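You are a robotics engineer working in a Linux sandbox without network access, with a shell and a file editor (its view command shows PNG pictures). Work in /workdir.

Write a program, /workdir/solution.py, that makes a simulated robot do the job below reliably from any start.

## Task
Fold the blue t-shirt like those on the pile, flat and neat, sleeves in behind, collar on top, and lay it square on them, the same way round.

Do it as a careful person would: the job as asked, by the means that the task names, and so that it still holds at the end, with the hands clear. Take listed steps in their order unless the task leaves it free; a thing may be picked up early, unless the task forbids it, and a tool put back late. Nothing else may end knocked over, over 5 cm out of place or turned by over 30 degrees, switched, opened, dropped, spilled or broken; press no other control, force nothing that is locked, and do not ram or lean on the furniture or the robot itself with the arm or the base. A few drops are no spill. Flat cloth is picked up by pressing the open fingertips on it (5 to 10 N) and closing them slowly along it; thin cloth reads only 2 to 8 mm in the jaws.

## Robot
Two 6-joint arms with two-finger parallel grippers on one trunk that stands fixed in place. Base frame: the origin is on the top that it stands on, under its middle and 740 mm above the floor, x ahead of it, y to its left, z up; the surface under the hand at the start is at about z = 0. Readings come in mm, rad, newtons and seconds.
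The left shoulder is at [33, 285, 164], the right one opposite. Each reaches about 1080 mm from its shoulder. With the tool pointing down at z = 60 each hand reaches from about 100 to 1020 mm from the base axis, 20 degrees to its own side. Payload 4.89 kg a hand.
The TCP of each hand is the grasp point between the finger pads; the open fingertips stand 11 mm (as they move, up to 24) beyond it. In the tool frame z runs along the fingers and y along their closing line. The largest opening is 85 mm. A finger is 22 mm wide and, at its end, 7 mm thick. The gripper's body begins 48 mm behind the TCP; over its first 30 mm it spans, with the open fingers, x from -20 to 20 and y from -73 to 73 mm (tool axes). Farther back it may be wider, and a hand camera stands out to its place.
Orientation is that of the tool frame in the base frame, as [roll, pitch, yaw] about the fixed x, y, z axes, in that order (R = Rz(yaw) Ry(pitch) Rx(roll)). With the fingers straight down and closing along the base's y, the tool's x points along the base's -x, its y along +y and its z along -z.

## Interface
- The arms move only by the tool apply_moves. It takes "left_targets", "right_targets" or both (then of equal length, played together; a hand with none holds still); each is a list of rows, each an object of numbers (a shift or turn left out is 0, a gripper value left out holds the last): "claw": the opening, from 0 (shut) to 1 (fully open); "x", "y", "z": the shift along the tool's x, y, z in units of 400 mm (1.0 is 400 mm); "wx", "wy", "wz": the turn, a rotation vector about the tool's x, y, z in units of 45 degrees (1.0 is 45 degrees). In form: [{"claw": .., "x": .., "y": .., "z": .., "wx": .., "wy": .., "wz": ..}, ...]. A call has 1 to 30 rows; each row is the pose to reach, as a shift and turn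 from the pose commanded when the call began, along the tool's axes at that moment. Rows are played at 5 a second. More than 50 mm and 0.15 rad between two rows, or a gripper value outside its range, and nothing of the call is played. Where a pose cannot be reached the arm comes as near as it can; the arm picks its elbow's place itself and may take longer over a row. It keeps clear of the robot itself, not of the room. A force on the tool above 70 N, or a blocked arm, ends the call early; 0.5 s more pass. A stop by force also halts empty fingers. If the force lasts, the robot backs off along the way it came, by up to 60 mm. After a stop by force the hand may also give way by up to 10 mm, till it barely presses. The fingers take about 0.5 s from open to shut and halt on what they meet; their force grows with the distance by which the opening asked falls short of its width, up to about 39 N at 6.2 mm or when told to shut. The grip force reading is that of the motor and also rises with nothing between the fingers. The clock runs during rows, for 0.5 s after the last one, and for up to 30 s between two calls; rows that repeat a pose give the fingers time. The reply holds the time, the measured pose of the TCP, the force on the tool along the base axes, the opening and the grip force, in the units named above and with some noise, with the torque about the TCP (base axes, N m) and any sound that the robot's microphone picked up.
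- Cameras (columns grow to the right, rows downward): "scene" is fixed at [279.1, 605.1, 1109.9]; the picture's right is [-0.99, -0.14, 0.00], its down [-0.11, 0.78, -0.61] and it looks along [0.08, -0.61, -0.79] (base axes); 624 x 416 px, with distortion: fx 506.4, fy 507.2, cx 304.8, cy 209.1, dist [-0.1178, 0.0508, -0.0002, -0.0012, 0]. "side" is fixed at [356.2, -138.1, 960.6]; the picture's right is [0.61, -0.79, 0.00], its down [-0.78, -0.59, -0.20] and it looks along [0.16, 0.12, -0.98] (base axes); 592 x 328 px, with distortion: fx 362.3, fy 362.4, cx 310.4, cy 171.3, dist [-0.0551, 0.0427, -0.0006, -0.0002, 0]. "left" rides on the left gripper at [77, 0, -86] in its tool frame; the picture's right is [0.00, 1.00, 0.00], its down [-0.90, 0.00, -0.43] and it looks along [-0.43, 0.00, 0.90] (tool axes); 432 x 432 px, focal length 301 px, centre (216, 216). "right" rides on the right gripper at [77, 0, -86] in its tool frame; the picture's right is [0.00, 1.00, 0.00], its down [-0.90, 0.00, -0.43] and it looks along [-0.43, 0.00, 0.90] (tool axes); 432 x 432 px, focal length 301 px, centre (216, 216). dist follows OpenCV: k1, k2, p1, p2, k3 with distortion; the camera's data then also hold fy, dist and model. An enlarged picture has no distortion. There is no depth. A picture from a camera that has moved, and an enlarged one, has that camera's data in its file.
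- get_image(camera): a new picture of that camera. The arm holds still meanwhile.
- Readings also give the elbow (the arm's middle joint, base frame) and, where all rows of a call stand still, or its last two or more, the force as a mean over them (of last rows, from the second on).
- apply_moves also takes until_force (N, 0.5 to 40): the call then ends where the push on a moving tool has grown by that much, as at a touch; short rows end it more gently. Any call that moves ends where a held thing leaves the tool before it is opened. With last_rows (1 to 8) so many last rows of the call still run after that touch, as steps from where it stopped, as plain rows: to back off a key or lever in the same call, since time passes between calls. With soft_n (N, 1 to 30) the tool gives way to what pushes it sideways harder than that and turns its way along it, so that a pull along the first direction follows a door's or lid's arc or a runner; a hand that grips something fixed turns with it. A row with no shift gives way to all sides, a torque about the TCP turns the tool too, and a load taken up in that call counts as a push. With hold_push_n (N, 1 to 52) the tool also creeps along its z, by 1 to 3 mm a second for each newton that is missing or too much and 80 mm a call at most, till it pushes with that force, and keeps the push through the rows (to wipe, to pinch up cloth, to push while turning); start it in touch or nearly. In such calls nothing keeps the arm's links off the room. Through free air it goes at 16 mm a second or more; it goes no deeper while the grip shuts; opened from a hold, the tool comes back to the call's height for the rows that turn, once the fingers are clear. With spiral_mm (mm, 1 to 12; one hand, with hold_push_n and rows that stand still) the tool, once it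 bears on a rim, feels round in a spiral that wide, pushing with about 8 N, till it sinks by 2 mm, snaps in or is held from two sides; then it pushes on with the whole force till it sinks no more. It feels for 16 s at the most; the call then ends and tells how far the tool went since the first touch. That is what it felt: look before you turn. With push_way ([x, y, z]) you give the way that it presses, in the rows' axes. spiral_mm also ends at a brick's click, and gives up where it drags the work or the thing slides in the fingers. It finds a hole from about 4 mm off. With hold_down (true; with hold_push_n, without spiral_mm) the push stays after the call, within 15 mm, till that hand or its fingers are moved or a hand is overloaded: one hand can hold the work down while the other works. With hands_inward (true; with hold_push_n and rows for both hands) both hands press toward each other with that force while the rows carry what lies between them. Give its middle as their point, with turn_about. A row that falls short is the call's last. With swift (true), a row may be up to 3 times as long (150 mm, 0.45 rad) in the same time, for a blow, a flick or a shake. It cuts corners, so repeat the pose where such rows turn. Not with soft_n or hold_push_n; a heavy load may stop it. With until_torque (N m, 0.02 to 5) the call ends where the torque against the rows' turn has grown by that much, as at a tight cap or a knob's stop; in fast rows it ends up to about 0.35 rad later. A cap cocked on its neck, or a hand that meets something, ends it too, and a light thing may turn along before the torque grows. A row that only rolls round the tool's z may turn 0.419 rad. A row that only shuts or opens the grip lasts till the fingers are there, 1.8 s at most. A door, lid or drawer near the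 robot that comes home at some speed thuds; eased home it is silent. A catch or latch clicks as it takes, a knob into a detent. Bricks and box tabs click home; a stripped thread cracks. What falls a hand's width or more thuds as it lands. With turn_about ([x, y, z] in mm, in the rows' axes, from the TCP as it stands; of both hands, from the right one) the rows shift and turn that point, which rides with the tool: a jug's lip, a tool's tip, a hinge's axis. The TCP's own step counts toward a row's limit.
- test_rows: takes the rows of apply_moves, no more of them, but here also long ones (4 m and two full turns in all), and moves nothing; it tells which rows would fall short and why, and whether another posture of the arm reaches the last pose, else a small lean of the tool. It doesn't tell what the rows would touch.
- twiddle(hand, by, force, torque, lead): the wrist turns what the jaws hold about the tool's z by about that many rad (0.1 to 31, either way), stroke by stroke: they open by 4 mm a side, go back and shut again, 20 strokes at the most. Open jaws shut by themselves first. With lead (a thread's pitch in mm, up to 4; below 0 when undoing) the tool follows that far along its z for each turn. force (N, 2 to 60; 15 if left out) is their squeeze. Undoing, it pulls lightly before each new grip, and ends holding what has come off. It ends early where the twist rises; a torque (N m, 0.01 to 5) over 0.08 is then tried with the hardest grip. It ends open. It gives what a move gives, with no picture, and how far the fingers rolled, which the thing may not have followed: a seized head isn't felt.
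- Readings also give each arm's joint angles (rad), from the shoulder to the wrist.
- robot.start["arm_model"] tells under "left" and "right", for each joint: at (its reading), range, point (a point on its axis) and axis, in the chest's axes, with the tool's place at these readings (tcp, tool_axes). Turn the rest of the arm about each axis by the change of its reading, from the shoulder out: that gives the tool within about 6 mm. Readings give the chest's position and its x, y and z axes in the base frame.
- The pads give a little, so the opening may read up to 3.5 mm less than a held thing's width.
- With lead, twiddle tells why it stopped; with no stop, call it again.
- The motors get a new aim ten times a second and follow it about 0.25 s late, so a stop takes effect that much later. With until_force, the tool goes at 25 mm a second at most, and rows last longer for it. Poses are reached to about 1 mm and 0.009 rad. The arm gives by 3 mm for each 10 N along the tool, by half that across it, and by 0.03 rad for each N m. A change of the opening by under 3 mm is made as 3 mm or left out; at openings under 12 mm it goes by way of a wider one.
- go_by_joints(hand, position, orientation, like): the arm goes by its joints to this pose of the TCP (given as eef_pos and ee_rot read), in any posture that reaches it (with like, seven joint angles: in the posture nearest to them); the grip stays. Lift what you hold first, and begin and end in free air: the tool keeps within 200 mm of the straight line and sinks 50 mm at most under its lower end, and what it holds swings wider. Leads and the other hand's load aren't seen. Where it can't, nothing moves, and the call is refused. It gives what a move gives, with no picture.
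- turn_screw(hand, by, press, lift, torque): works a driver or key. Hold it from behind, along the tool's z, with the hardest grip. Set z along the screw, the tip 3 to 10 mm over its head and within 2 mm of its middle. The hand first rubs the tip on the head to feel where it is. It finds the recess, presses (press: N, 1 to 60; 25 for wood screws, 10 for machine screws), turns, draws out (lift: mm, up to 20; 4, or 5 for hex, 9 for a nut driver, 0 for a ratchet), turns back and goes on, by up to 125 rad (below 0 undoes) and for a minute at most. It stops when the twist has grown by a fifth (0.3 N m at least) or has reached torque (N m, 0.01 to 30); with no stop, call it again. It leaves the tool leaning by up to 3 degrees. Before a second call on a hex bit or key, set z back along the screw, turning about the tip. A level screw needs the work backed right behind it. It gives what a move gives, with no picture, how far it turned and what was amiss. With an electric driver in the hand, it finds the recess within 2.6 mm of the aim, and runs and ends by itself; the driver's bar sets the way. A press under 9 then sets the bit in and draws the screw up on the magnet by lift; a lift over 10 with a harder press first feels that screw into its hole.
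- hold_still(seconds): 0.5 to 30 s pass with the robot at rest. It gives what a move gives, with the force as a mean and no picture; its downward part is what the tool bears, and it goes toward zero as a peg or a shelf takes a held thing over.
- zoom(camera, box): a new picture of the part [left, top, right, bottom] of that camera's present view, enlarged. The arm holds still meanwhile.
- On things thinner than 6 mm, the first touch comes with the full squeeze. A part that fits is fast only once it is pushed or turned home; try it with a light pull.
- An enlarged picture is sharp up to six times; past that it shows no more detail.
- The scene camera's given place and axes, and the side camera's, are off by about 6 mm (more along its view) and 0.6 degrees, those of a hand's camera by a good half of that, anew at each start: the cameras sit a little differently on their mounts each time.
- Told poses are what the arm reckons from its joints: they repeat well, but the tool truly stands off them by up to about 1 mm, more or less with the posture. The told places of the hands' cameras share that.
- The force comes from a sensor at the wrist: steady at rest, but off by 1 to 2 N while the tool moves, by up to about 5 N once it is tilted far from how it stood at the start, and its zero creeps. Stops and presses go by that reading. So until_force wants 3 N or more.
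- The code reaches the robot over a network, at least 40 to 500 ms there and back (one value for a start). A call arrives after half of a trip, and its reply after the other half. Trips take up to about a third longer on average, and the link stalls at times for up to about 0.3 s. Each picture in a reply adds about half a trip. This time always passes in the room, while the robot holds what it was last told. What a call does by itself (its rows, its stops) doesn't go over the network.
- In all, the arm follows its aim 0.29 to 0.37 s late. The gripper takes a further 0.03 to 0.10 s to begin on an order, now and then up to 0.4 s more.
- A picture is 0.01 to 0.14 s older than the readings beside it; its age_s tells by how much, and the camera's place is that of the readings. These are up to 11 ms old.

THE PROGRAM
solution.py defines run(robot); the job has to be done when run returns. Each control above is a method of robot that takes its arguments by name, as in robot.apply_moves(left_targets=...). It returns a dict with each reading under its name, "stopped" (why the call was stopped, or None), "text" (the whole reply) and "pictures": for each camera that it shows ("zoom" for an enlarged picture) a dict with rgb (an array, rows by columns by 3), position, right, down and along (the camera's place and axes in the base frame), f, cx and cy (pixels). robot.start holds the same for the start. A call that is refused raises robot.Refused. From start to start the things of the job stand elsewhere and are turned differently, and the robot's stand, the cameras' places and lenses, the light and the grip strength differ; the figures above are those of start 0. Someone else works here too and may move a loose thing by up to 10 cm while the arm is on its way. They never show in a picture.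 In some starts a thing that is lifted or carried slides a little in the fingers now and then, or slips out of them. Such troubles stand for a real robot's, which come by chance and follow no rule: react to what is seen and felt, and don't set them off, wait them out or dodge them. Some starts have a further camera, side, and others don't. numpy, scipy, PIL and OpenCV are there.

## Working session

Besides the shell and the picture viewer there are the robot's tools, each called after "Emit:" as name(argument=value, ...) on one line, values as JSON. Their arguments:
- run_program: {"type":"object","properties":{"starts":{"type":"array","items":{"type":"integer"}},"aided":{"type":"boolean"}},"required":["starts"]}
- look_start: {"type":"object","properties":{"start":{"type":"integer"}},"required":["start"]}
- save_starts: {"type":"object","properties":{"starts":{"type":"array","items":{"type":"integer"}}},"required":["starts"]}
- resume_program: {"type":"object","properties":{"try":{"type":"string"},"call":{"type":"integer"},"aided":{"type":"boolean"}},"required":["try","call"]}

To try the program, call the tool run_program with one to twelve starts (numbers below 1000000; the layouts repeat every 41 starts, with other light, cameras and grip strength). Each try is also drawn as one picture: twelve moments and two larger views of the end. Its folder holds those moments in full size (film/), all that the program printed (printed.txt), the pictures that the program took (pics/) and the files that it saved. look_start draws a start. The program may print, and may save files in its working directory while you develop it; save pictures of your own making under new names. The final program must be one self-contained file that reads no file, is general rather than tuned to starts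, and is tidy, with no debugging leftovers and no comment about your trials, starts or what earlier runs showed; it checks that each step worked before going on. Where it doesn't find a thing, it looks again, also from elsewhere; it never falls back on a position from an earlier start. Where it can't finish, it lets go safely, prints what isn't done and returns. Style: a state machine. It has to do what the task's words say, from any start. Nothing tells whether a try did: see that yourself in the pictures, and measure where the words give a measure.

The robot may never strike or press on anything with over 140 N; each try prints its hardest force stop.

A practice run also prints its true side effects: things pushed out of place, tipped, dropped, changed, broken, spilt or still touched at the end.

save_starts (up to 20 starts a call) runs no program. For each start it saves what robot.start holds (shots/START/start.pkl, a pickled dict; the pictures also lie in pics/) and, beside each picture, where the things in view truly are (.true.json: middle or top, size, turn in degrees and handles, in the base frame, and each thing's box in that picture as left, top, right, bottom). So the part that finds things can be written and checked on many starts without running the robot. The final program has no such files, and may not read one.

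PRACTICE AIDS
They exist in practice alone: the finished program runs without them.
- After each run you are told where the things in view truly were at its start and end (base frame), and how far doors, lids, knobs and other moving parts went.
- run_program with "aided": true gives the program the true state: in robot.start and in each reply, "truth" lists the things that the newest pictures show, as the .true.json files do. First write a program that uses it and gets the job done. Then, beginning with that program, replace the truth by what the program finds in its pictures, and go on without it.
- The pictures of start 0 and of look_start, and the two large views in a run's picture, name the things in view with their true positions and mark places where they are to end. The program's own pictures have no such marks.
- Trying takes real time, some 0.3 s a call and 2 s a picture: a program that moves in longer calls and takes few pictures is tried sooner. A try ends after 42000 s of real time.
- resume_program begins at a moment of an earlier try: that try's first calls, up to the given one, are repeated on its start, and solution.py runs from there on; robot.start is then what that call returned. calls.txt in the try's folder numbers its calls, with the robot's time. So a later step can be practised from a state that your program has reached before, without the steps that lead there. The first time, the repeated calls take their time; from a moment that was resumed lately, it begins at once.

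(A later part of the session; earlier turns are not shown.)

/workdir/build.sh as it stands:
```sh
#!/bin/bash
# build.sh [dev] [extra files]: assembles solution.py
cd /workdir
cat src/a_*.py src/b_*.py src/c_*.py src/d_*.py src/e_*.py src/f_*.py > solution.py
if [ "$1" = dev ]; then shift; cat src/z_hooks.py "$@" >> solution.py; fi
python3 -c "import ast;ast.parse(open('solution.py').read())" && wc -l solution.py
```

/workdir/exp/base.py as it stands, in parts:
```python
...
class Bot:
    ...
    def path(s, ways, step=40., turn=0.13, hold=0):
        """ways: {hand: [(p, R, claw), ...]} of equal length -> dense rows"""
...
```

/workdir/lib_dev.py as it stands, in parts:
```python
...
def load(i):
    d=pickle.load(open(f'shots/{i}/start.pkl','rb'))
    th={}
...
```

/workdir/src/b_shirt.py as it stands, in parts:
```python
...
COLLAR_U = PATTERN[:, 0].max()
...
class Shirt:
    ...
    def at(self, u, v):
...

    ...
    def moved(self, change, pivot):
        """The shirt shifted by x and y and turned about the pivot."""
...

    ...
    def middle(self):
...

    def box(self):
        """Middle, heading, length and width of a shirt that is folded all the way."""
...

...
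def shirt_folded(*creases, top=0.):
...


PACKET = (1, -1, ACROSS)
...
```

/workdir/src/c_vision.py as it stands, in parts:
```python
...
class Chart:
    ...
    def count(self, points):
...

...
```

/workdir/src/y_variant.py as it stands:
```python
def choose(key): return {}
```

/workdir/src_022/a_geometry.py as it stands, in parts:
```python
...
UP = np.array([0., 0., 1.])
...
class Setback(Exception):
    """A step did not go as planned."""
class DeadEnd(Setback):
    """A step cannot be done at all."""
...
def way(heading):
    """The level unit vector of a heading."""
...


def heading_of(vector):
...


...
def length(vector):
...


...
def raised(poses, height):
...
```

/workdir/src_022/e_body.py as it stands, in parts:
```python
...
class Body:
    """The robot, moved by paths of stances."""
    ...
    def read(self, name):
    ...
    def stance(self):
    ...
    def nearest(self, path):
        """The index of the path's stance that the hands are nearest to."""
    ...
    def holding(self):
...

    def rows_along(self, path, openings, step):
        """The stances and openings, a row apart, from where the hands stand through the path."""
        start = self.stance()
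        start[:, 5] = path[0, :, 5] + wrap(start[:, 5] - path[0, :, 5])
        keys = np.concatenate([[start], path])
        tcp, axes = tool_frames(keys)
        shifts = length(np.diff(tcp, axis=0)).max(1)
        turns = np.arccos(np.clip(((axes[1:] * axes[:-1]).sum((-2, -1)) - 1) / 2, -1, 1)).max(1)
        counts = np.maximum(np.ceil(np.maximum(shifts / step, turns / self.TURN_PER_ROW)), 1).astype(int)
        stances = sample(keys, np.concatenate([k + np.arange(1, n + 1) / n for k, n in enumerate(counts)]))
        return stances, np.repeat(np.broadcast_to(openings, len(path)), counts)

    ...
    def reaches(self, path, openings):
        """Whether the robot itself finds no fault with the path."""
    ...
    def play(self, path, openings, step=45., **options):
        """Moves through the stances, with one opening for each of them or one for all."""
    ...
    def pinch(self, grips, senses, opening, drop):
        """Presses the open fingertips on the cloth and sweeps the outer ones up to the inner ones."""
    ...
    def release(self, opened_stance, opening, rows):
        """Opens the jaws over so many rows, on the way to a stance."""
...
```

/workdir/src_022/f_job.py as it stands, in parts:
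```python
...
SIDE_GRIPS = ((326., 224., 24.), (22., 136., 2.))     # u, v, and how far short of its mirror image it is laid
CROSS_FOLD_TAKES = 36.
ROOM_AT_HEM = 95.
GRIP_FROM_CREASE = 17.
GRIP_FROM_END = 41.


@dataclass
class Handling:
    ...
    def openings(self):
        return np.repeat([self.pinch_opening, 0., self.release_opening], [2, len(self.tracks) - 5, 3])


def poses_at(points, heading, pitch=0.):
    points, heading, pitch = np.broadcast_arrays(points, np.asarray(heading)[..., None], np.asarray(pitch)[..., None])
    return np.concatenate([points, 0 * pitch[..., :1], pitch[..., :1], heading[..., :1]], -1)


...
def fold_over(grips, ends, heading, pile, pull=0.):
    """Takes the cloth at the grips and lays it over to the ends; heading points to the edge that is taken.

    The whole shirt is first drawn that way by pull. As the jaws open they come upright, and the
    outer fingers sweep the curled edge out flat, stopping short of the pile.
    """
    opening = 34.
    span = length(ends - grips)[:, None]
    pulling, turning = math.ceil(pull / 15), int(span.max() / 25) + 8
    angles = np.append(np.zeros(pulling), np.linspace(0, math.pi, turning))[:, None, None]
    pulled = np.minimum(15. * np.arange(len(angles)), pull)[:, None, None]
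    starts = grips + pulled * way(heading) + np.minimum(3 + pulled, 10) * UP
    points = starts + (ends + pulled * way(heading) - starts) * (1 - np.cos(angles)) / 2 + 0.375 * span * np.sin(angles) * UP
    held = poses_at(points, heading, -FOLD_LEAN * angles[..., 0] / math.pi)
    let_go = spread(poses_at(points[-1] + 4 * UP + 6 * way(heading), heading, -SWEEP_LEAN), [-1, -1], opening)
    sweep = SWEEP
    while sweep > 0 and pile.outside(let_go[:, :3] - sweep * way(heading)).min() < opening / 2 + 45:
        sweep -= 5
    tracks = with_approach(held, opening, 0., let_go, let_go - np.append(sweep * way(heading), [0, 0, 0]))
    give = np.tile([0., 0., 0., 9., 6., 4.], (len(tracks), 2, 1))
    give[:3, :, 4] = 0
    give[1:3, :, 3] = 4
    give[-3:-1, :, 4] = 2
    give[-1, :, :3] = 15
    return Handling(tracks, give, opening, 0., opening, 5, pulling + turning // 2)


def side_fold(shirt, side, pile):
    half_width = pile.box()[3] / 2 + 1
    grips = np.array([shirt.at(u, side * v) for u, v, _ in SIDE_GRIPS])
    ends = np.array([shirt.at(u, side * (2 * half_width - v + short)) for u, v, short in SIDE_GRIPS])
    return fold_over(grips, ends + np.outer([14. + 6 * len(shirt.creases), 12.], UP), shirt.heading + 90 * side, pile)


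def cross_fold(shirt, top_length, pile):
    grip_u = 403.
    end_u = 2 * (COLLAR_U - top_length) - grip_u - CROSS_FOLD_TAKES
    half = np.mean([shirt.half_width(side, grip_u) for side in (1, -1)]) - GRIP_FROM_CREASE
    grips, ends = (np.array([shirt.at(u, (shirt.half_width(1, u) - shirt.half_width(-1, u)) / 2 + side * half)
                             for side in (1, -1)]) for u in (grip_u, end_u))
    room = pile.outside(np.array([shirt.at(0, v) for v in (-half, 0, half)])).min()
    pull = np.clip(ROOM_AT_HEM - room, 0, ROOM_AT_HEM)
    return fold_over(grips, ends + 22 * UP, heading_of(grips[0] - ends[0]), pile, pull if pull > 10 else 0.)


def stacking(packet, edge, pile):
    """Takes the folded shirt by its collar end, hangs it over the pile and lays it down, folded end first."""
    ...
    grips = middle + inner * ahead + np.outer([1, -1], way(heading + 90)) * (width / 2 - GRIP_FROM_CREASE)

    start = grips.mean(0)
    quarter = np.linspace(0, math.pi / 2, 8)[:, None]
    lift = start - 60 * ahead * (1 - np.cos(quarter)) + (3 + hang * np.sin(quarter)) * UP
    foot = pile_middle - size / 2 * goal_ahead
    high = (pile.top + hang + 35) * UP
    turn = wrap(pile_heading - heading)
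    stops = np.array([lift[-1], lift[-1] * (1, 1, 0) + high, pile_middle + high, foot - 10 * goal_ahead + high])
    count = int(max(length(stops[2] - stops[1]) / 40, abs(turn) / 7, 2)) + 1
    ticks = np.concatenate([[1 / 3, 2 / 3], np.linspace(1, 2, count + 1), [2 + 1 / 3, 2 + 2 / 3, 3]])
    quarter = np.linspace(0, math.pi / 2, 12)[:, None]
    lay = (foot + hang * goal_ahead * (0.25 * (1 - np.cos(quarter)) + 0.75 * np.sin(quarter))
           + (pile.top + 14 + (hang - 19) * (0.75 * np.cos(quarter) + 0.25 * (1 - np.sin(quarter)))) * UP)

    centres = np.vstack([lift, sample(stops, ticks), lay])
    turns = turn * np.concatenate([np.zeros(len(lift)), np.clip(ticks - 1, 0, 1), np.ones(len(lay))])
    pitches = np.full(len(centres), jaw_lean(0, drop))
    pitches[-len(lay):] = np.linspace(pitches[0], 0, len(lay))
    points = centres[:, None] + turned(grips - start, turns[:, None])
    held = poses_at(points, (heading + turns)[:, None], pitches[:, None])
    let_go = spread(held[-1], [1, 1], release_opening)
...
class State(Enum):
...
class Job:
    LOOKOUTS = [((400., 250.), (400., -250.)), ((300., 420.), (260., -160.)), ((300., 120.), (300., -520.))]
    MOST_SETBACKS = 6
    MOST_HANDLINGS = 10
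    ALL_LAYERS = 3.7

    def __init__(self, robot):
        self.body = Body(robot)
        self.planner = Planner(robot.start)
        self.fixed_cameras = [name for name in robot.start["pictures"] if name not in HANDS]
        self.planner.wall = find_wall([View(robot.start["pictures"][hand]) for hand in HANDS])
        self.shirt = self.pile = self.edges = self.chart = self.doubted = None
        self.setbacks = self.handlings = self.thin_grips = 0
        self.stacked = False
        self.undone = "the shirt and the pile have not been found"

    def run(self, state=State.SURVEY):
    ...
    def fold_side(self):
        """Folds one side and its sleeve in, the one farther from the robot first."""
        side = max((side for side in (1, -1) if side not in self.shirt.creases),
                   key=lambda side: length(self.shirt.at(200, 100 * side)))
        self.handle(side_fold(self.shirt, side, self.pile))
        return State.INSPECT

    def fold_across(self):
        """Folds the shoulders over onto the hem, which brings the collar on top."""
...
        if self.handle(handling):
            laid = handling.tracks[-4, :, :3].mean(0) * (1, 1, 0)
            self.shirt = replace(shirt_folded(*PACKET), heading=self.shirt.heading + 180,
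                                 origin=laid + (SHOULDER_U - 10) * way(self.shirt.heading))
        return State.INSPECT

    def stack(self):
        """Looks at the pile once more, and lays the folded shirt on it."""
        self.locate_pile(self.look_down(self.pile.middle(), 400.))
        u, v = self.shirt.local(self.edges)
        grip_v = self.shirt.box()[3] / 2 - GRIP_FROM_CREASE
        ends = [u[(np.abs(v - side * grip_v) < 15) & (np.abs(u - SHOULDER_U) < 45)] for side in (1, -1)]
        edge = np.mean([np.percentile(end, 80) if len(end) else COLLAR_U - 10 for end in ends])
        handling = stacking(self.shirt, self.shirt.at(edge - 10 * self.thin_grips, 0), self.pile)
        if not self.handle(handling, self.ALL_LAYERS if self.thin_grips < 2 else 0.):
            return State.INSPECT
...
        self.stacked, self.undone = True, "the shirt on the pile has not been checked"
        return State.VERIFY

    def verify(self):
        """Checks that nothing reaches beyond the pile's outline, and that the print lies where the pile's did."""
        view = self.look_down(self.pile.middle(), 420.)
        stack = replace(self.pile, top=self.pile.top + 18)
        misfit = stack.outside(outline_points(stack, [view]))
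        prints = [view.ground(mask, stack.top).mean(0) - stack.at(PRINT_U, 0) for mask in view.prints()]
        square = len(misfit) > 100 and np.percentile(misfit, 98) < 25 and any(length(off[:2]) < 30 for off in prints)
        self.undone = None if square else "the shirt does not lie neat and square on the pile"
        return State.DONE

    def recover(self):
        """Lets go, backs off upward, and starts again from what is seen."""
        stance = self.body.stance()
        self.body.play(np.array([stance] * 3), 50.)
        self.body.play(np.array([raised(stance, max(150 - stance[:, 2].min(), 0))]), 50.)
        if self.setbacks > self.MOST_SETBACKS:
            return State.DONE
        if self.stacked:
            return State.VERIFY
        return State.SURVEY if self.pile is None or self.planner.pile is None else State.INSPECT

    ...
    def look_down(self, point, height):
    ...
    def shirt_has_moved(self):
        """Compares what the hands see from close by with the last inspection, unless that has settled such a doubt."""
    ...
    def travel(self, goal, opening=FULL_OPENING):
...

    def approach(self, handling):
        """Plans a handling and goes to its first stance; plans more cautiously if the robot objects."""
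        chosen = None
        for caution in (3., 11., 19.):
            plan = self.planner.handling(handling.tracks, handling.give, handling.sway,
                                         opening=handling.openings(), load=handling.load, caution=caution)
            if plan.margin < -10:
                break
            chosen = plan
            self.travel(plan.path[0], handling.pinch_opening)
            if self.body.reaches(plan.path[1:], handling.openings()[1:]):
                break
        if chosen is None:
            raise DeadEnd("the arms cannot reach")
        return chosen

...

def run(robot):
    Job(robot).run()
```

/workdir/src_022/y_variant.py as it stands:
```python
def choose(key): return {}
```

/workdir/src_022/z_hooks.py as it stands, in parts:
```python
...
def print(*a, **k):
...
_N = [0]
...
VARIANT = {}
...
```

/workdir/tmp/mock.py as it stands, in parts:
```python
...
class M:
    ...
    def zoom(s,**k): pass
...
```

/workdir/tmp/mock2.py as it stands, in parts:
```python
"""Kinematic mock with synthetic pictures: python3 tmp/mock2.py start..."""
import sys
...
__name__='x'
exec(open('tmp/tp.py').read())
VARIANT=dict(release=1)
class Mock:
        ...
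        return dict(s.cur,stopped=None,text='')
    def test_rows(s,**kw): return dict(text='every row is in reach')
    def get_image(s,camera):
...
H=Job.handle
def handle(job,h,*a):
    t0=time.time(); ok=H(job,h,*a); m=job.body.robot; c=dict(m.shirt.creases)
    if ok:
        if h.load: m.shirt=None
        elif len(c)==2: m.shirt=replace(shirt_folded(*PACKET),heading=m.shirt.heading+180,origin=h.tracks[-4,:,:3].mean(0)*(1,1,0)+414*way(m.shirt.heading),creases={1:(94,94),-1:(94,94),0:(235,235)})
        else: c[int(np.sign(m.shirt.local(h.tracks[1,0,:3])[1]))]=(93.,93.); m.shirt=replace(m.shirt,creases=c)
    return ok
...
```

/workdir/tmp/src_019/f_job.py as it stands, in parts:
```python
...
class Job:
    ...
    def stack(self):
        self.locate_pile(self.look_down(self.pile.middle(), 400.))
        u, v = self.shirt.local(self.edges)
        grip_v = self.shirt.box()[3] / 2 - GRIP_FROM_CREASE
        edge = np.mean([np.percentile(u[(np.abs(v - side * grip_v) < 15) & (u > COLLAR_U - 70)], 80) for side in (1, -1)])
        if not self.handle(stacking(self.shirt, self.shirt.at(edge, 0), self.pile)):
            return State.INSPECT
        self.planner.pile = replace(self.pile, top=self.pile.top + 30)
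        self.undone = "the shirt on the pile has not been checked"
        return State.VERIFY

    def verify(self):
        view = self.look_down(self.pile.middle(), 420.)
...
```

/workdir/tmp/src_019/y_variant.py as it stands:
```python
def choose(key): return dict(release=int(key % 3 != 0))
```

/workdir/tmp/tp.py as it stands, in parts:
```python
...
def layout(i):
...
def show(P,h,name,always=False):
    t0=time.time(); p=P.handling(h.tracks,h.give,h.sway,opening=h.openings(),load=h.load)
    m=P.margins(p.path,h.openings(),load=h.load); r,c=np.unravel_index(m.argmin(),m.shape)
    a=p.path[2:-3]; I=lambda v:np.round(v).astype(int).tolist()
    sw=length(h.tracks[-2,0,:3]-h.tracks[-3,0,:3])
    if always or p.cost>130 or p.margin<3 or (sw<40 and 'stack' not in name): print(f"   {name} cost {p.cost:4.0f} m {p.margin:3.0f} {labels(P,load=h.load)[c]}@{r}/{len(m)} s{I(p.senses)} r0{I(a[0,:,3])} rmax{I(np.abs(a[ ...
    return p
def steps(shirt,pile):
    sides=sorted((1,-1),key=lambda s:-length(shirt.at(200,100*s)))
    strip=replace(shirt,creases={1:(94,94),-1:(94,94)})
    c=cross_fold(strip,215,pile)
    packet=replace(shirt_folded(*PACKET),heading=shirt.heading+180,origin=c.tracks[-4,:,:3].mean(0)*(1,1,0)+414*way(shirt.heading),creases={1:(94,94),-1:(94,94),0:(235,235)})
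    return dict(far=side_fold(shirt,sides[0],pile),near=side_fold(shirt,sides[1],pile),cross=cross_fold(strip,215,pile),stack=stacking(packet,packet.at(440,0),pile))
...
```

```bash
cd /workdir && python3 - <<'E'
def sub(f,a,b):
    s=open(f).read(); assert s.count(a)>=1,(f,a); open(f,'w').write(s.replace(a,b))
P='src/d_planning.py'; J='src/f_job.py'; E='src/e_body.py'
sub(E,"""    def rows_along(""","""    def wait(self, seconds):
        self.reading = self.robot.hold_still(seconds=seconds)

    def rows_along(""")
sub(J,"""        return np.repeat([self.pinch_opening, 0., self.release_opening], [2, len(self.tracks) - 5, 3])
""","""        return np.repeat([self.pinch_opening, 0., self.release_opening], [2, len(self.tracks) - 5, 3])

    def plan(self, planner, caution):
        \"\"\"A hand that lays the cloth down with another roll than it took it with would crease it.\"\"\"
        return planner.handling(self.tracks, self.give, self.sway, (2, 1, -6, -5, -4, -3),
                                opening=self.openings(), load=self.load, caution=caution)
""")
sub(J,"    give[1:3, :, 3] = 4\n","    give[1:3, :, 3] = 5\n")
sub(J,"""def side_fold(shirt, side, pile):
    half_width = pile.box()[3] / 2 + 1
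    grips = np.array([shirt.at(u, side * v) for u, v, _ in SIDE_GRIPS])
    ends = np.array([shirt.at(u, side * (2 * half_width - v + short)) for u, v, short in SIDE_GRIPS])""",
"""def side_fold(shirt, side, pile, deeper):
    \"\"\"Folds one side in, by its cuff and its hem, to the pile's width.\"\"\"
    half_width = pile.box()[3] / 2 + 1
    grips = np.array([shirt.at(u, side * (v - deeper)) for u, v, _ in SIDE_GRIPS])
    ends = np.array([shirt.at(u, side * (2 * half_width - (v - deeper) + short)) for u, v, short in SIDE_GRIPS])""")
sub(J,"""def cross_fold(shirt, top_length, pile):
    grip_u = 403.
    end_u = 2 * (COLLAR_U - top_length) - grip_u - CROSS_FOLD_TAKES""","""def cross_folds(shirt, pile, deeper):
    \"\"\"Ways to fold the shoulders onto the hem, to the pile's length, with ever more room made at the hem.\"\"\"
    grip_u = SHOULDER_GRIP_U - deeper
    end_u = 2 * (COLLAR_U - pile.box()[2]) - grip_u - CROSS_FOLD_TAKES""")
sub(J,"CROSS_FOLD_TAKES = 36.","SHOULDER_GRIP_U = 404.\nCROSS_FOLD_TAKES = 20.")
sub(J,"""    return fold_over(grips, ends + 22 * UP, heading_of(grips[0] - ends[0]), pile, pull if pull > 10 else 0.)""",
"""    pulls = [pull if pull > 10 else 0.] + [more for more in (60., 120.) if more > pull + 20]
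    return [fold_over(grips, ends + 22 * UP, heading_of(grips[0] - ends[0]), pile, pull) for pull in pulls]""")
# lay
sub(J,"foot - 10 * goal_ahead + high])","foot - OVERSHOOT[0] * goal_ahead + high])")
sub(J,"""    lay = (foot + hang * goal_ahead * (0.25 * (1 - np.cos(quarter)) + 0.75 * np.sin(quarter))
""","""    lay = (foot + goal_ahead * ((hang + OVERSHOOT[0]) * (0.25 * (1 - np.cos(quarter)) + 0.75 * np.sin(quarter)) - OVERSHOOT[0])
""")
sub(J,"GRIP_FROM_END = 41.\n","GRIP_FROM_END = 41.\nOVERSHOOT = [25.]\n")
# job
sub(J,"""        self.setbacks = self.handlings = self.thin_grips = 0
        self.stacked = False
""","""        self.setbacks = self.handlings = self.misses = 0
        self.next_look = State.INSPECT
""")
sub(J,"    ALL_LAYERS = 3.7\n","    ALL_LAYERS = 3.7\n    DEEPER_PER_MISS = 8.\n")
sub(J,"self.handle(side_fold(self.shirt, side, self.pile))","self.handle([side_fold(self.shirt, side, self.pile, self.deeper())])")
sub(J,"""        handling = cross_fold(self.shirt, self.pile.box()[2] - 7, self.pile)
        if self.handle(handling):
""","""        handling = self.handle(cross_folds(self.shirt, self.pile, self.deeper()))
        if handling:
""")
sub(J,"""        handling = stacking(self.shirt, self.shirt.at(edge - 10 * self.thin_grips, 0), self.pile)
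        if not self.handle(handling, self.ALL_LAYERS if self.thin_grips < 2 else 0.):
            return State.INSPECT
        self.planner.pile = replace(self.pile, top=self.pile.top + 50)
        self.stacked, self.undone = True, "the shirt on the pile has not been checked"
        return State.VERIFY
""","""        handling = stacking(self.shirt, self.shirt.at(edge - self.deeper(), 0), self.pile)
        self.handle([handling], self.ALL_LAYERS if self.misses < 2 else Body.EMPTY_BELOW, State.VERIFY)
        return self.next_look
""")
sub(J,"""        view = self.look_down(self.pile.middle(), 420.)
""","""        self.undone = "the shirt on the pile has not been checked"
        self.planner.pile = replace(self.pile, top=self.pile.top + 50)
        view = self.look_down(self.pile.middle(), 420.)
""")
sub(J,"""        if self.stacked:
            return State.VERIFY
        return State.SURVEY if self.pile is None or self.planner.pile is None else State.INSPECT""",
"""        return State.SURVEY if self.pile is None or self.planner.pile is None else self.next_look""")
s=open(J).read(); a=s.index("    def approach(self, handling):"); b=s.index("def run(robot):")
s=s[:a]+'''    def deeper(self):
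        """How much farther in from its edge the cloth is taken, after pinches that missed."""
        return self.DEEPER_PER_MISS * min(self.misses, 3)

    def approach(self, handlings):
        """Chooses the first handling that the arms find easy, else the easiest, and goes to its first stance.

        It is planned more cautiously if the robot objects.
        """
        chosen = None
        for caution in (3., 11., 19.):
            options = []
            for handling in handlings:
                plan = handling.plan(self.planner, caution)
                if plan.margin > -10:
                    options.append((plan.cost + 25 * len(options), handling, plan))
                if plan.cost < 70:
                    break
            if not options:
                break
            chosen = handling, plan = min(options, key=lambda option: option[0])[1:]
            self.travel(plan.path[0], handling.pinch_opening)
            if self.body.reaches(plan.path[1:], handling.openings()[1:]):
                break
        if chosen is None:
            raise DeadEnd("the arms cannot reach")
        return chosen

    def handle(self, handlings, least_grip=Body.EMPTY_BELOW, next_look=State.INSPECT):
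        """Pinches the cloth, moves it and lets go. Returns the handling used, or None if the shirt had moved."""
        self.handlings += 1
        if self.handlings > self.MOST_HANDLINGS:
            raise DeadEnd("the cloth does not follow")
        handling, plan = self.approach(handlings)
        if self.shirt_has_moved():
            return None
        self.doubted = None
        held, leave = plan.path[2:-3], plan.path[-3:]
        self.body.pinch(held[0], plan.senses, handling.pinch_opening, handling.pinch_drop)
        try:
            if self.body.read("opening").min() < least_grip:
                raise Setback("a hand has caught too little cloth")
            self.carry(held, handling)
        except Setback:
            self.misses += 1
            self.body.play(held[self.body.nearest(held)::-1], 0.)
            self.body.release(raised(plan.path[1], 6.), handling.pinch_opening, handling.release_rows)
            raise
        self.misses, self.next_look = 0, next_look
        self.body.release(leave[0], handling.release_opening, handling.release_rows)
        self.body.play(leave[1:2], handling.release_opening, step=14.)
        self.body.play(leave[2:], handling.release_opening)
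        return handling

    def carry(self, held, handling):
        """Follows the held path. Cloth that slips from a hand past the crest is still laid down ahead."""
        stops = [1, 3] + [handling.crest] * bool(handling.load) + [len(held) - 2, len(held)]
        try:
            for first, end in zip(stops, stops[1:]):
                if first == handling.crest:
                    self.body.wait(self.SWING_TIME)
                if not self.body.holding().all():
                    raise Setback("the cloth has slipped from a hand")
                self.body.play(held[first:end], 0.)
        except Setback:
            reached = self.body.nearest(held)
            if reached < handling.crest or self.body.holding().all():
                raise
            self.body.play(held[reached:], 0.)


'''+s[b:]
s=s.replace("    DEEPER_PER_MISS = 8.\n","    DEEPER_PER_MISS = 8.\n    SWING_TIME = 2.5\n")
open(J,'w').write(s)
T='tmp/tp.py'
sub(T,"p=P.handling(h.tracks,h.give,h.sway,opening=h.openings(),load=h.load)","p=h.plan(P,3.)")
s=open(T).read(); a=s.index("def steps(")
s=s[:a]+'''def steps(shirt,pile,P=None):
    sides=sorted((1,-1),key=lambda s:-length(shirt.at(200,100*s)))
    strip=replace(shirt,creases={1:(94,94),-1:(94,94)})
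    opts=[]
    for c in cross_folds(strip,pile,0):
        p=c.plan(P,3.); opts.append((p.cost+25*len(opts),len(opts),c))
        if p.cost<70: break
    _,n,c=min(opts)
    packet=replace(shirt_folded(*PACKET),heading=shirt.heading+180,origin=c.tracks[-4,:,:3].mean(0)*(1,1,0)+414*way(shirt.heading),creases={1:(94,94),-1:(94,94),0:(235,235)})
    return {'far':side_fold(shirt,sides[0],pile,0),'near':side_fold(shirt,sides[1],pile,0),f'cross{n}':c,'stack':stacking(packet,packet.at(440,0),pile)}
if __name__=='__main__':
  for i in ([int(a) for a in sys.argv[1:]] or range(41)):
    d,P,shirt,pile=layout(i)
    for n,h in steps(shirt,pile,P).items(): show(P,h,f'{i} '+n,n in('cross1','cross2'))
'''
s=s.replace("p.cost>130","p.cost>90")
open(T,'w').write(s)
sub('tmp/mock2.py',"""t0=time.time(); ok=H(job,h,*a); m=""","""t0=time.time(); ok=h=H(job,h,*a); m=""")
sub('tmp/mock2.py',"    def test_rows(","    def hold_still(s,seconds): return dict(s.cur,stopped=None,text='')\n    def test_rows(")
E
export OMP_NUM_THREADS=1; (python3 tmp/tp.py $(seq 0 2 40) > tmp/mA.txt 2>&1 &  python3 tmp/tp.py $(seq 1 2 39) > tmp/mB.txt 2>&1; wait); cat tmp/mA.txt tmp/mB.txt | cut -c1-140
```

```text
   2 stack cost  117 m   9 pair:cam-cam@27/40 s[1, -1] r0[-2, 0] rmax[15, 26] pmax[14, 28] end r[-2, 0] p[-1, 0] sweep 25 3s
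   4 cross1 cost   44 m  10 Rtwist@28/32 s[1, -1] r0[-8, -2] rmax[11, 4] pmax[0, 0] end r[-11, -2] p[-38, -33] sweep 60 2s
   10 stack cost  152 m   9 load0-Rshoulder@30/46 s[1, -1] r0[0, 0] rmax[15, 22] pmax[34, 43] end r[0, 0] p[0, 0] sweep 25 10s
   22 far cost  199 m   6 Lwall:knuckle@1/22 s[-1, -1] r0[-13, 0] rmax[13, 0] pmax[0, 0] end r[-12, 0] p[-38, -38] sweep 60 2s
   22 cross1 cost   42 m  10 pair:cam-cam@27/32 s[1, 1] r0[-8, 5] rmax[8, 6] pmax[0, 0] end r[-8, 5] p[-39, -37] sweep 60 1s
   22 stack cost  117 m   9 pair:cam-cam@38/44 s[-1, -1] r0[3, -9] rmax[6, 14] pmax[16, 38] end r[3, -9] p[0, 0] sweep 25 2s
   24 cross1 cost   75 m   9 pair:w3-w2@31/36 s[1, -1] r0[-11, 0] rmax[17, 6] pmax[0, 0] end r[-17, 2] p[-41, -35] sweep 60 2s
   28 cross0 cost  295 m   7 pair:cam-cam@1/30 s[-1, 1] r0[10, -2] rmax[10, 4] pmax[0, 1] end r[7, -4] p[-38, -38] sweep 55 6s
   32 cross0 cost  534 m   6 pair:fore-w3@6/31 s[1, -1] r0[30, -16] rmax[32, 18] pmax[0, 0] end r[30, -14] p[-35, -40] sweep 50 7s
   7 cross1 cost   40 m   9 Rnear@27/32 s[1, -1] r0[-1, -1] rmax[2, 3] pmax[0, 0] end r[-1, -3] p[-31, -28] sweep 60 1s
   7 stack cost  251 m   9 Rwall:elbow@41/42 s[-1, -1] r0[14, -1] rmax[17, 7] pmax[26, 17] end r[17, -2] p[-4, -13] sweep 25 9s
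   11 cross0 cost  130 m   8 Lnear@1/28 s[-1, 1] r0[-12, -2] rmax[12, 4] pmax[0, 0] end r[-7, -4] p[-37, -28] sweep 40 5s
   19 near cost  236 m   6 Rpost:f1-plate@0/22 s[1, 1] r0[0, 22] rmax[0, 22] pmax[0, 0] end r[0, 19] p[-38, -38] sweep 60 4s
   19 cross2 cost   60 m  10 pair:cam-cam@7/36 s[1, -1] r0[-6, 7] rmax[8, 13] pmax[0, 0] end r[-8, 13] p[-42, -30] sweep 60 1s
   19 stack cost  318 m   9 Rself:knuckle-shoulder@40/43 s[1, 1] r0[-17, -7] rmax[17, 12] pmax[26, 37] end r[-15, -8] p[0, -14] sweep 25 10s
   23 stack cost   91 m   9 pair:w3-w2@39/47 s[1, 1] r0[-7, 6] rmax[11, 6] pmax[40, 18] end r[-8, 6] p[0, 0] sweep 25 2s
   25 near cost  195 m   7 Rpost:f1-plate@0/22 s[-1, 1] r0[22, -11] rmax[22, 11] pmax[0, 0] end r[19, -10] p[-38, -38] sweep 60 5s
   25 cross1 cost   46 m   9 pair:w3-w2@28/32 s[1, -1] r0[0, -1] rmax[1, 1] pmax[0, 0] end r[-1, -1] p[-38, -24] sweep 60 1s
   25 stack cost  466 m   6 Rself:knuckle-shoulder@39/42 s[1, -1] r0[-17, 13] rmax[17, 25] pmax[29, 19] end r[-17, 19] p[-3, -15] sweep 25 1
   27 stack cost  221 m   5 load0-Rshoulder@29/44 s[1, -1] r0[0, 1] rmax[19, 25] pmax[27, 36] end r[0, 1] p[0, 0] sweep 25 9s
   35 cross1 cost   38 m   9 pair:w3-w2@30/32 s[1, -1] r0[-9, -2] rmax[13, 4] pmax[0, 0] end r[-13, -1] p[-38, -35] sweep 60 2s
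   35 stack cost  100 m   9 load0-Rshoulder@31/46 s[1, -1] r0[0, 0] rmax[6, 13] pmax[14, 48] end r[0, 0] p[0, 0] sweep 25 2s
   37 stack cost  189 m   8 load0-Rshoulder@30/45 s[1, -1] r0[0, 0] rmax[17, 25] pmax[35, 45] end r[0, 0] p[0, 0] sweep 25 11s
```

```bash
cd /workdir && python3 - <<'E'
from lib_dev import load
for i in (0,41,7,48,11,52,28,19,25,32,27,4,22,24,2,35,23): print(i,load(i)[0]['left_eef_pos'],end='; ')
E
cat >> src/z_hooks.py <<'E'
_carry = Job.carry
def carry(self, held, handling):
    self.body.pile_middle = self.pile.middle()
    return _carry(self, held, handling)
Job.carry = carry
_wait = Body.wait
def wait(self, seconds):
    _wait(self, seconds); _N[0] += 1
    pic = self.robot.start["pictures"]["scene"]; d = self.stance()[:, :3].mean(0) * (1, 1, 0.5) - pic["position"]
    x, y = (pic["f"] * (d @ pic[a]) / (d @ pic["along"]) + pic[c] for a, c in (("right", "cx"), ("down", "cy")))
    h, w = pic["rgb"].shape[:2]; x, y = np.clip(x, 60, w - 60), np.clip(y, 60, h - 60)
    if VARIANT.get("zoom"):
        shots = [self.robot.zoom(camera="scene", box=[int(x - 60), int(y - 60), int(x + 60), int(y + 60)])["pictures"]["zoom"]["rgb"] for _ in range(1)]
        print(f"  [{_N[0]}] look zoom")
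        cv2.imwrite("hang.png", np.hstack(shots)[..., ::-1])
Body.wait = wait
E
```

```text
0 [593.8, 175.4, 254.5]; 41 [598.8, 234.9, 233.6]; 7 [671.7, 335.6, 248.8]; 48 [511.8, 229.5, 319.6]; 11 [502.0, 250.7, 335.5]; 52 [506.4, 241.5, 337.0]; 28 [534.0, 172.1, 260.1]; 19 [612.8, 226.7, 300.9]; 25 [516.9, 218.6, 269.4]; 32 [525.3, 437.2, 326.3]; 27 [535.3, 170.1, 336.7]; 4 [579.5, 199.3, 268.3]; 22 [549.1, 115.1, 248.9]; 24 [580.1, 287.8, 234.2]; 2 [549.6, 112.7, 271.6]; 35 [536.2, 165.4, 269.4]; 23 [531.3, 180.3, 291.5]; 
```

```bash
cd /workdir && echo 'def choose(key): return dict(zoom=1)' > src/y_variant.py && export OMP_NUM_THREADS=1; (python3 tmp/mock2.py 0 19 4 > tmp/mA.txt 2>&1 &  python3 tmp/mock2.py 25 27 > tmp/mB.txt 2>&1; wait); cat tmp/mA.txt tmp/mB.txt | sed -e 's/\[[-0-9. ]*\] \[[-0-9. ]*\] top//'; ./build.sh dev src/y_variant.py
```

```text
The shirt lies folded on the pile.
0 calls 83 rows 482 worst (6, 'Ltwist', 54)  59.0 end [104, 104] 11s
The shirt lies folded on the pile.
19 calls 81 rows 467 worst (-29, 'Rwall:fore', 1)  59.0 end [104, 37] 33s
The shirt lies folded on the pile.
4 calls 83 rows 495 worst (7, 'pair:w3-w2', 60)  58.9 end [104, 104] 10s
The shirt lies folded on the pile.
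25 calls 80 rows 456 worst (-18, 'Rwall:fore', 1)  58.9 end [104, 96] 29s
The shirt lies folded on the pile.
27 calls 83 rows 460 worst (4, 'Rnear', 39)  59.0 end [104, 81] 17s
1287 solution.py
```

Emit:
run_program(starts=[233,224,230,212,237,232,209,227,229,207,240,228], aided=true)

```text
start 233: the program ran to its end; ended at 195 s after 87 calls; force stops 0; side effects: none; picture: runs/023_start233/film.png
truly, at the start (base frame, mm): blue t-shirt middle [296.0, 70.0, 2.0], its own corners (two of the hem, then the upper outer ends) [[581.0, 82.0, 2.0], [399.0, -196.0, 2.0], [62.0, -78.0, 3.0], [338.0, 344.0, 3.0]], the middle of its top edge [126.0, 181.0, 2.0], 100% lying open; folded blue t-shirt middle [538.0, -312.0, 52.0], turned -21.0 degrees; folded blue t-shirt middle [539.0, -308.0, 31.0], turned -19.0 degrees; folded blue t-shirt middle [542.0, -314.0, 10.0], turned -22.0 degrees
truly, at the end (base frame, mm): blue t-shirt middle [532.0, -325.0, 75.0], its own corners (two of the hem, then the upper outer ends) [[532.0, -221.0, 75.0], [586.0, -252.0, 75.0], [596.0, -346.0, 72.0], [488.0, -290.0, 71.0]], the middle of its top edge [575.0, -224.0, 64.0], 28% lying open; folded blue t-shirt middle [539.0, -310.0, 52.0], turned -21.0 degrees; folded blue t-shirt middle [540.0, -307.0, 31.0], turned -20.0 degrees; folded blue t-shirt middle [543.0, -313.0, 10.0], turned -22.0 degrees
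The shirt lies folded on the pile.

start 224: the program ran to its end; ended at 194 s after 87 calls; force stops 0; side effects: none; picture: runs/023_start224/film.png
truly, at the start (base frame, mm): blue t-shirt middle [349.0, -19.0, 2.0], its own corners (two of the hem, then the upper outer ends) [[292.0, -299.0, 2.0], [66.0, -54.0, 2.0], [262.0, 244.0, 3.0], [605.0, -126.0, 3.0]], the middle of its top edge [498.0, 119.0, 2.0], 100% lying open
truly, at the end (base frame, mm): blue t-shirt middle [-69.0, -203.0, 75.0], its own corners (two of the hem, then the upper outer ends) [[8.0, -266.0, 77.0], [-46.0, -295.0, 83.0], [-99.0, -229.0, 71.0], [-22.0, -183.0, 81.0]], the middle of its top edge [-30.0, -300.0, 71.0], 28% lying open; folded blue t-shirt middle [-64.0, -210.0, 52.0], turned -153.0 degrees; folded blue t-shirt middle [-60.0, -213.0, 31.0], turned -152.0 degrees; folded blue t-shirt middle [-67.0, -209.0, 10.0], turned -155.0 degrees
The shirt lies folded on the pile.

start 230: the program ran to its end; ended at 199 s after 89 calls; force stops 0; side effects: none; picture: runs/023_start230/film.png
truly, at the start (base frame, mm): blue t-shirt middle [301.0, 56.0, 2.0], its own corners (two of the hem, then the upper outer ends) [[335.0, -228.0, 2.0], [43.0, -67.0, 2.0], [135.0, 278.0, 3.0], [577.0, 35.0, 3.0]], the middle of its top edge [398.0, 233.0, 2.0], 100% lying open
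truly, at the end (base frame, mm): blue t-shirt middle [-101.0, -206.0, 75.0], its own corners (two of the hem, then the upper outer ends) [[-26.0, -261.0, 68.0], [-87.0, -311.0, 74.0], [-161.0, -231.0, 71.0], [-81.0, -192.0, 68.0]], the middle of its top edge [-34.0, -300.0, 64.0], 30% lying open; folded blue t-shirt middle [-90.0, -216.0, 52.0], turned -150.0 degrees; folded blue t-shirt middle [-88.0, -221.0, 31.0], turned -149.0 degrees; folded blue t-shirt middle [-95.0, -218.0, 10.0], turned -151.0 degrees
Not done: the shirt does not lie neat and square on the pile.

start 212: the program ran to its end; ended at 203 s after 91 calls; force stops 0; side effects: none; picture: runs/023_start212/film.png
truly, at the start (base frame, mm): blue t-shirt middle [322.0, 30.0, 2.0], its own corners (two of the hem, then the upper outer ends) [[376.0, -250.0, 2.0], [74.0, -111.0, 2.0], [141.0, 240.0, 3.0], [599.0, 28.0, 3.0]], the middle of its top edge [407.0, 214.0, 2.0], 100% lying open
truly, at the end (base frame, mm): blue t-shirt middle [-82.0, -211.0, 75.0], its own corners (two of the hem, then the upper outer ends) [[-1.0, -289.0, 74.0], [-78.0, -317.0, 73.0], [-131.0, -239.0, 71.0], [-105.0, -232.0, 85.0]], the middle of its top edge [-33.0, -305.0, 68.0], 27% lying open; folded blue t-shirt middle [-76.0, -223.0, 52.0], turned -160.0 degrees; folded blue t-shirt middle [-69.0, -222.0, 31.0], turned -159.0 degrees; folded blue t-shirt middle [-76.0, -218.0, 10.0], turned -162.0 degrees
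The shirt lies folded on the pile.

start 237: the program ran to its end; ended at 227 s after 89 calls; force stops 0; side effects: none; picture: runs/023_start237/film.png
truly, at the start (base frame, mm): blue t-shirt middle [304.0, 161.0, 2.0], its own corners (two of the hem, then the upper outer ends) [[498.0, -48.0, 2.0], [168.0, -89.0, 2.0], [40.0, 244.0, 3.0], [541.0, 306.0, 3.0]], the middle of its top edge [279.0, 362.0, 2.0], 100% lying open
truly, at the end (base frame, mm): blue t-shirt middle [119.0, -218.0, 75.0], its own corners (two of the hem, then the upper outer ends) [[227.0, -195.0, 77.0], [200.0, -270.0, 79.0], [109.0, -270.0, 71.0], [120.0, -165.0, 74.0]], the middle of its top edge [222.0, -244.0, 65.0], 28% lying open; folded blue t-shirt middle [136.0, -225.0, 52.0], turned -100.0 degrees; folded blue t-shirt middle [141.0, -227.0, 31.0], turned -99.0 degrees; folded blue t-shirt middle [135.0, -233.0, 10.0], turned -101.0 degrees
The shirt lies folded on the pile.

start 232: the program ran to its end; ended at 191 s after 91 calls; force stops 0; side effects: none; picture: runs/023_start232/film.png
truly, at the start (base frame, mm): blue t-shirt middle [349.0, -6.0, 2.0], its own corners (two of the hem, then the upper outer ends) [[532.0, -224.0, 2.0], [200.0, -249.0, 2.0], [88.0, 90.0, 3.0], [592.0, 127.0, 3.0]], the middle of its top edge [333.0, 196.0, 2.0], 100% lying open; folded blue t-shirt middle [296.0, -427.0, 52.0], turned -90.0 degrees; folded blue t-shirt middle [304.0, -421.0, 31.0], turned -89.0 degrees; folded blue t-shirt middle [296.0, -429.0, 10.0], turned -91.0 degrees
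truly, at the end (base frame, mm): blue t-shirt middle [284.0, -428.0, 75.0], its own corners (two of the hem, then the upper outer ends) [[378.0, -388.0, 76.0], [376.0, -461.0, 81.0], [296.0, -478.0, 74.0], [314.0, -464.0, 82.0]], the middle of its top edge [381.0, -424.0, 64.0], 27% lying open; folded blue t-shirt middle [299.0, -427.0, 52.0], turned -90.0 degrees; folded blue t-shirt middle [306.0, -421.0, 31.0], turned -88.0 degrees; folded blue t-shirt middle [298.0, -429.0, 10.0], turned -91.0 degrees
The shirt lies folded on the pile.

start 209: the program ran to its end; ended at 180 s after 89 calls; force stops 0; side effects: none; picture: runs/023_start209/film.png
truly, at the start (base frame, mm): blue t-shirt middle [369.0, 22.0, 2.0], its own corners (two of the hem, then the upper outer ends) [[512.0, -225.0, 2.0], [180.0, -192.0, 2.0], [129.0, 161.0, 3.0], [631.0, 112.0, 3.0]], the middle of its top edge [388.0, 224.0, 2.0], 100% lying open; folded blue t-shirt middle [387.0, -455.0, 52.0], turned -105.0 degrees; folded blue t-shirt middle [393.0, -456.0, 31.0], turned -104.0 degrees; folded blue t-shirt middle [386.0, -459.0, 10.0], turned -106.0 degrees
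truly, at the end (base frame, mm): blue t-shirt middle [374.0, -448.0, 76.0], its own corners (two of the hem, then the upper outer ends) [[478.0, -431.0, 86.0], [461.0, -508.0, 79.0], [368.0, -514.0, 72.0], [386.0, -400.0, 71.0]], the middle of its top edge [482.0, -468.0, 72.0], 28% lying open; folded blue t-shirt middle [388.0, -455.0, 52.0], turned -105.0 degrees; folded blue t-shirt middle [393.0, -457.0, 31.0], turned -104.0 degrees; folded blue t-shirt middle [386.0, -459.0, 10.0], turned -106.0 degrees
The shirt lies folded on the pile.

start 227: the program ran to its end; ended at 188 s after 89 calls; force stops 0; side effects: none; picture: runs/023_start227/film.png
truly, at the start (base frame, mm): blue t-shirt middle [518.0, -31.0, 2.0], its own corners (two of the hem, then the upper outer ends) [[663.0, -276.0, 2.0], [331.0, -247.0, 2.0], [276.0, 106.0, 3.0], [779.0, 61.0, 3.0]], the middle of its top edge [536.0, 171.0, 2.0], 100% lying open; folded blue t-shirt middle [321.0, -412.0, 52.0], turned -100.0 degrees; folded blue t-shirt middle [327.0, -415.0, 31.0], turned -99.0 degrees; folded blue t-shirt middle [320.0, -420.0, 10.0], turned -101.0 degrees
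truly, at the end (base frame, mm): blue t-shirt middle [306.0, -408.0, 74.0], its own corners (two of the hem, then the upper outer ends) [[411.0, -385.0, 75.0], [393.0, -459.0, 78.0], [328.0, -383.0, 67.0], [320.0, -454.0, 85.0]], the middle of its top edge [414.0, -422.0, 64.0], 27% lying open; folded blue t-shirt middle [322.0, -412.0, 52.0], turned -100.0 degrees; folded blue t-shirt middle [327.0, -415.0, 31.0], turned -99.0 degrees; folded blue t-shirt middle [320.0, -420.0, 10.0], turned -101.0 degrees
The shirt lies folded on the pile.

start 229: the program ran to its end; ended at 196 s after 88 calls; force stops 0; side effects: none; picture: runs/023_start229/film.png
truly, at the start (base frame, mm): blue t-shirt middle [334.0, -9.0, 2.0], its own corners (two of the hem, then the upper outer ends) [[517.0, -227.0, 2.0], [185.0, -252.0, 2.0], [73.0, 87.0, 3.0], [577.0, 124.0, 3.0]], the middle of its top edge [318.0, 193.0, 2.0], 100% lying open; folded blue t-shirt middle [314.0, -390.0, 52.0], turned -118.0 degrees; folded blue t-shirt middle [318.0, -384.0, 31.0], turned -117.0 degrees; folded blue t-shirt middle [310.0, -387.0, 10.0], turned -119.0 degrees
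truly, at the end (base frame, mm): blue t-shirt middle [301.0, -388.0, 75.0], its own corners (two of the hem, then the upper outer ends) [[407.0, -394.0, 82.0], [371.0, -461.0, 78.0], [309.0, -417.0, 67.0], [288.0, -439.0, 78.0]], the middle of its top edge [389.0, -438.0, 68.0], 27% lying open; folded blue t-shirt middle [314.0, -390.0, 52.0], turned -118.0 degrees; folded blue t-shirt middle [319.0, -384.0, 31.0], turned -117.0 degrees; folded blue t-shirt middle [311.0, -387.0, 10.0], turned -119.0 degrees
The shirt lies folded on the pile.

start 207: the program ran to its end; ended at 187 s after 90 calls; force stops 0; side effects: none; picture: runs/023_start207/film.png
truly, at the start (base frame, mm): blue t-shirt middle [387.0, -20.0, 2.0], its own corners (two of the hem, then the upper outer ends) [[590.0, -221.0, 2.0], [261.0, -276.0, 2.0], [119.0, 51.0, 3.0], [617.0, 135.0, 3.0]], the middle of its top edge [353.0, 180.0, 2.0], 100% lying open; folded blue t-shirt middle [296.0, -460.0, 52.0], turned -114.0 degrees; folded blue t-shirt middle [302.0, -456.0, 31.0], turned -112.0 degrees; folded blue t-shirt middle [294.0, -458.0, 10.0], turned -115.0 degrees
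truly, at the end (base frame, mm): blue t-shirt middle [282.0, -452.0, 75.0], its own corners (two of the hem, then the upper outer ends) [[389.0, -456.0, 77.0], [351.0, -519.0, 78.0], [258.0, -519.0, 72.0], [282.0, -486.0, 84.0]], the middle of its top edge [385.0, -487.0, 65.0], 28% lying open; folded blue t-shirt middle [297.0, -460.0, 52.0], turned -114.0 degrees; folded blue t-shirt middle [302.0, -456.0, 31.0], turned -112.0 degrees; folded blue t-shirt middle [294.0, -458.0, 10.0], turned -115.0 degrees
The shirt lies folded on the pile.

start 240: the program ran to its end; ended at 181 s after 92 calls; force stops 0; side effects: none; picture: runs/023_start240/film.png
truly, at the start (base frame, mm): blue t-shirt middle [375.0, 25.0, 2.0], its own corners (two of the hem, then the upper outer ends) [[520.0, -220.0, 2.0], [188.0, -191.0, 2.0], [133.0, 162.0, 3.0], [636.0, 117.0, 3.0]], the middle of its top edge [392.0, 227.0, 2.0], 100% lying open; folded blue t-shirt middle [319.0, -408.0, 52.0], turned -82.0 degrees; folded blue t-shirt middle [326.0, -397.0, 31.0], turned -81.0 degrees; folded blue t-shirt middle [322.0, -405.0, 10.0], turned -83.0 degrees
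truly, at the end (base frame, mm): blue t-shirt middle [309.0, -405.0, 74.0], its own corners (two of the hem, then the upper outer ends) [[398.0, -361.0, 77.0], [406.0, -431.0, 76.0], [324.0, -394.0, 68.0], [337.0, -442.0, 78.0]], the middle of its top edge [409.0, -386.0, 65.0], 27% lying open; folded blue t-shirt middle [322.0, -408.0, 52.0], turned -82.0 degrees; folded blue t-shirt middle [328.0, -397.0, 31.0], turned -81.0 degrees; folded blue t-shirt middle [324.0, -404.0, 10.0], turned -83.0 degrees
The shirt lies folded on the pile.

start 228: the program ran to its end; ended at 196 s after 85 calls; force stops 0; side effects: none; picture: runs/023_start228/film.png
truly, at the start (base frame, mm): blue t-shirt middle [332.0, 5.0, 2.0], its own corners (two of the hem, then the upper outer ends) [[617.0, -10.0, 2.0], [409.0, -270.0, 2.0], [85.0, -121.0, 3.0], [401.0, 273.0, 3.0]], the middle of its top edge [174.0, 131.0, 2.0], 100% lying open; folded blue t-shirt middle [442.0, -472.0, 52.0], turned -22.0 degrees; folded blue t-shirt middle [442.0, -469.0, 31.0], turned -21.0 degrees; folded blue t-shirt middle [445.0, -474.0, 10.0], turned -23.0 degrees
truly, at the end (base frame, mm): blue t-shirt middle [437.0, -479.0, 75.0], its own corners (two of the hem, then the upper outer ends) [[433.0, -378.0, 79.0], [503.0, -404.0, 79.0], [488.0, -485.0, 72.0], [484.0, -473.0, 86.0]], the middle of its top edge [470.0, -388.0, 64.0], 27% lying open; folded blue t-shirt middle [443.0, -470.0, 52.0], turned -22.0 degrees; folded blue t-shirt middle [443.0, -466.0, 31.0], turned -21.0 degrees
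The shirt lies folded on the pile.
```

```bash
cd /workdir && export OMP_NUM_THREADS=1; python3 tmp/finals.py '023_*'; cp tmp/m1.png tmp/f023.png; python3 tmp/grips.py '023_*'; for r in runs/023_*; do echo ${r:14} $(grep -o "'top_z': [0-9]*" $r/dev.log | cut -d' ' -f2 | tail -4) $(grep "shirt o" $r/dev.log | tail -1 | grep -o "[0-9]*x[0-9]*"); done
```

```text
023_start207 3.9/4.8 | 3.9/4.8 | 3.9/3.9 | 6.4/6.9 r[-1, 0]d[-16, 28]
023_start209 3.8/4.8 | 3.8/5.1 | 4.5/3.8 | 6.1/9.
023_start212 3.1/4.7 | 2.1/3.9 | 3.9/5.2 | 6.5/9.1 r[8, -10]d[7, 13]
023_start224 2./4.9 | 4./4. r[0, 23]d[0, -3] | 5.6/2.9 | 5.9/7.2 r[-17, -8]d[3, -3]
023_start227 2.3/4.9 r[-10, 0]d[1, 0] | 4.3/4.9 | 4.1/4.9 r[2, -16]d[6, 0] | 6.7/7.2 r[0, 0]d[-9, 18]
023_start228 2.9/4.7 | 4./5. | 2.5/6.1 | 6.5/6.5
023_start229 3.5/4.5 | 3.8/3.8 | 2.4/5.2 | 8.4/6.3
023_start230 2.3/5. | 2./5.3 r[-23, -11]d[3, 2] | 5.9/2. | 6.9/6.3 r[16, 10]d[-5, -10]
023_start232 3.6/3.6 | 3.6/3.6 | 3.6/6.1 | 6.7/6.7 r[-2, 0]d[-15, 23]
023_start233 4.4/4.8 | 4./4. | 2./4.4 | 6.4/6.8
023_start237 1.6/4.8 r[14, 0]d[6, 0] | 2.4/4.8 r[-14, 0]d[2, 0] | 3.2/3.6 r[28, -14]d[-1, 3] | 6.4/7.2 r[-9, 14]d[8, -8]
023_start240 4./4.8 | 3.6/4.8 | 4.4/3.6 | 6./6. r[-1, 0]d[-10, 14]
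207 20 23 38 99 x 222x195
209 20 22 38 107 x 225x194
212 20 36 41 95 x 224x199
224 30 30 38 96 x 220x192
227 21 24 35 94 x 224x190
228 20 23 37 96 x 217x191
229 20 25 35 107 x 218x194
230 21 34 39 97 x 229x211
232 20 24 34 95 x 220x191
233 20 25 43 96 x 223x190
237 34 35 36 95 x 224x196
240 20 23 35 98 x 219x193
```

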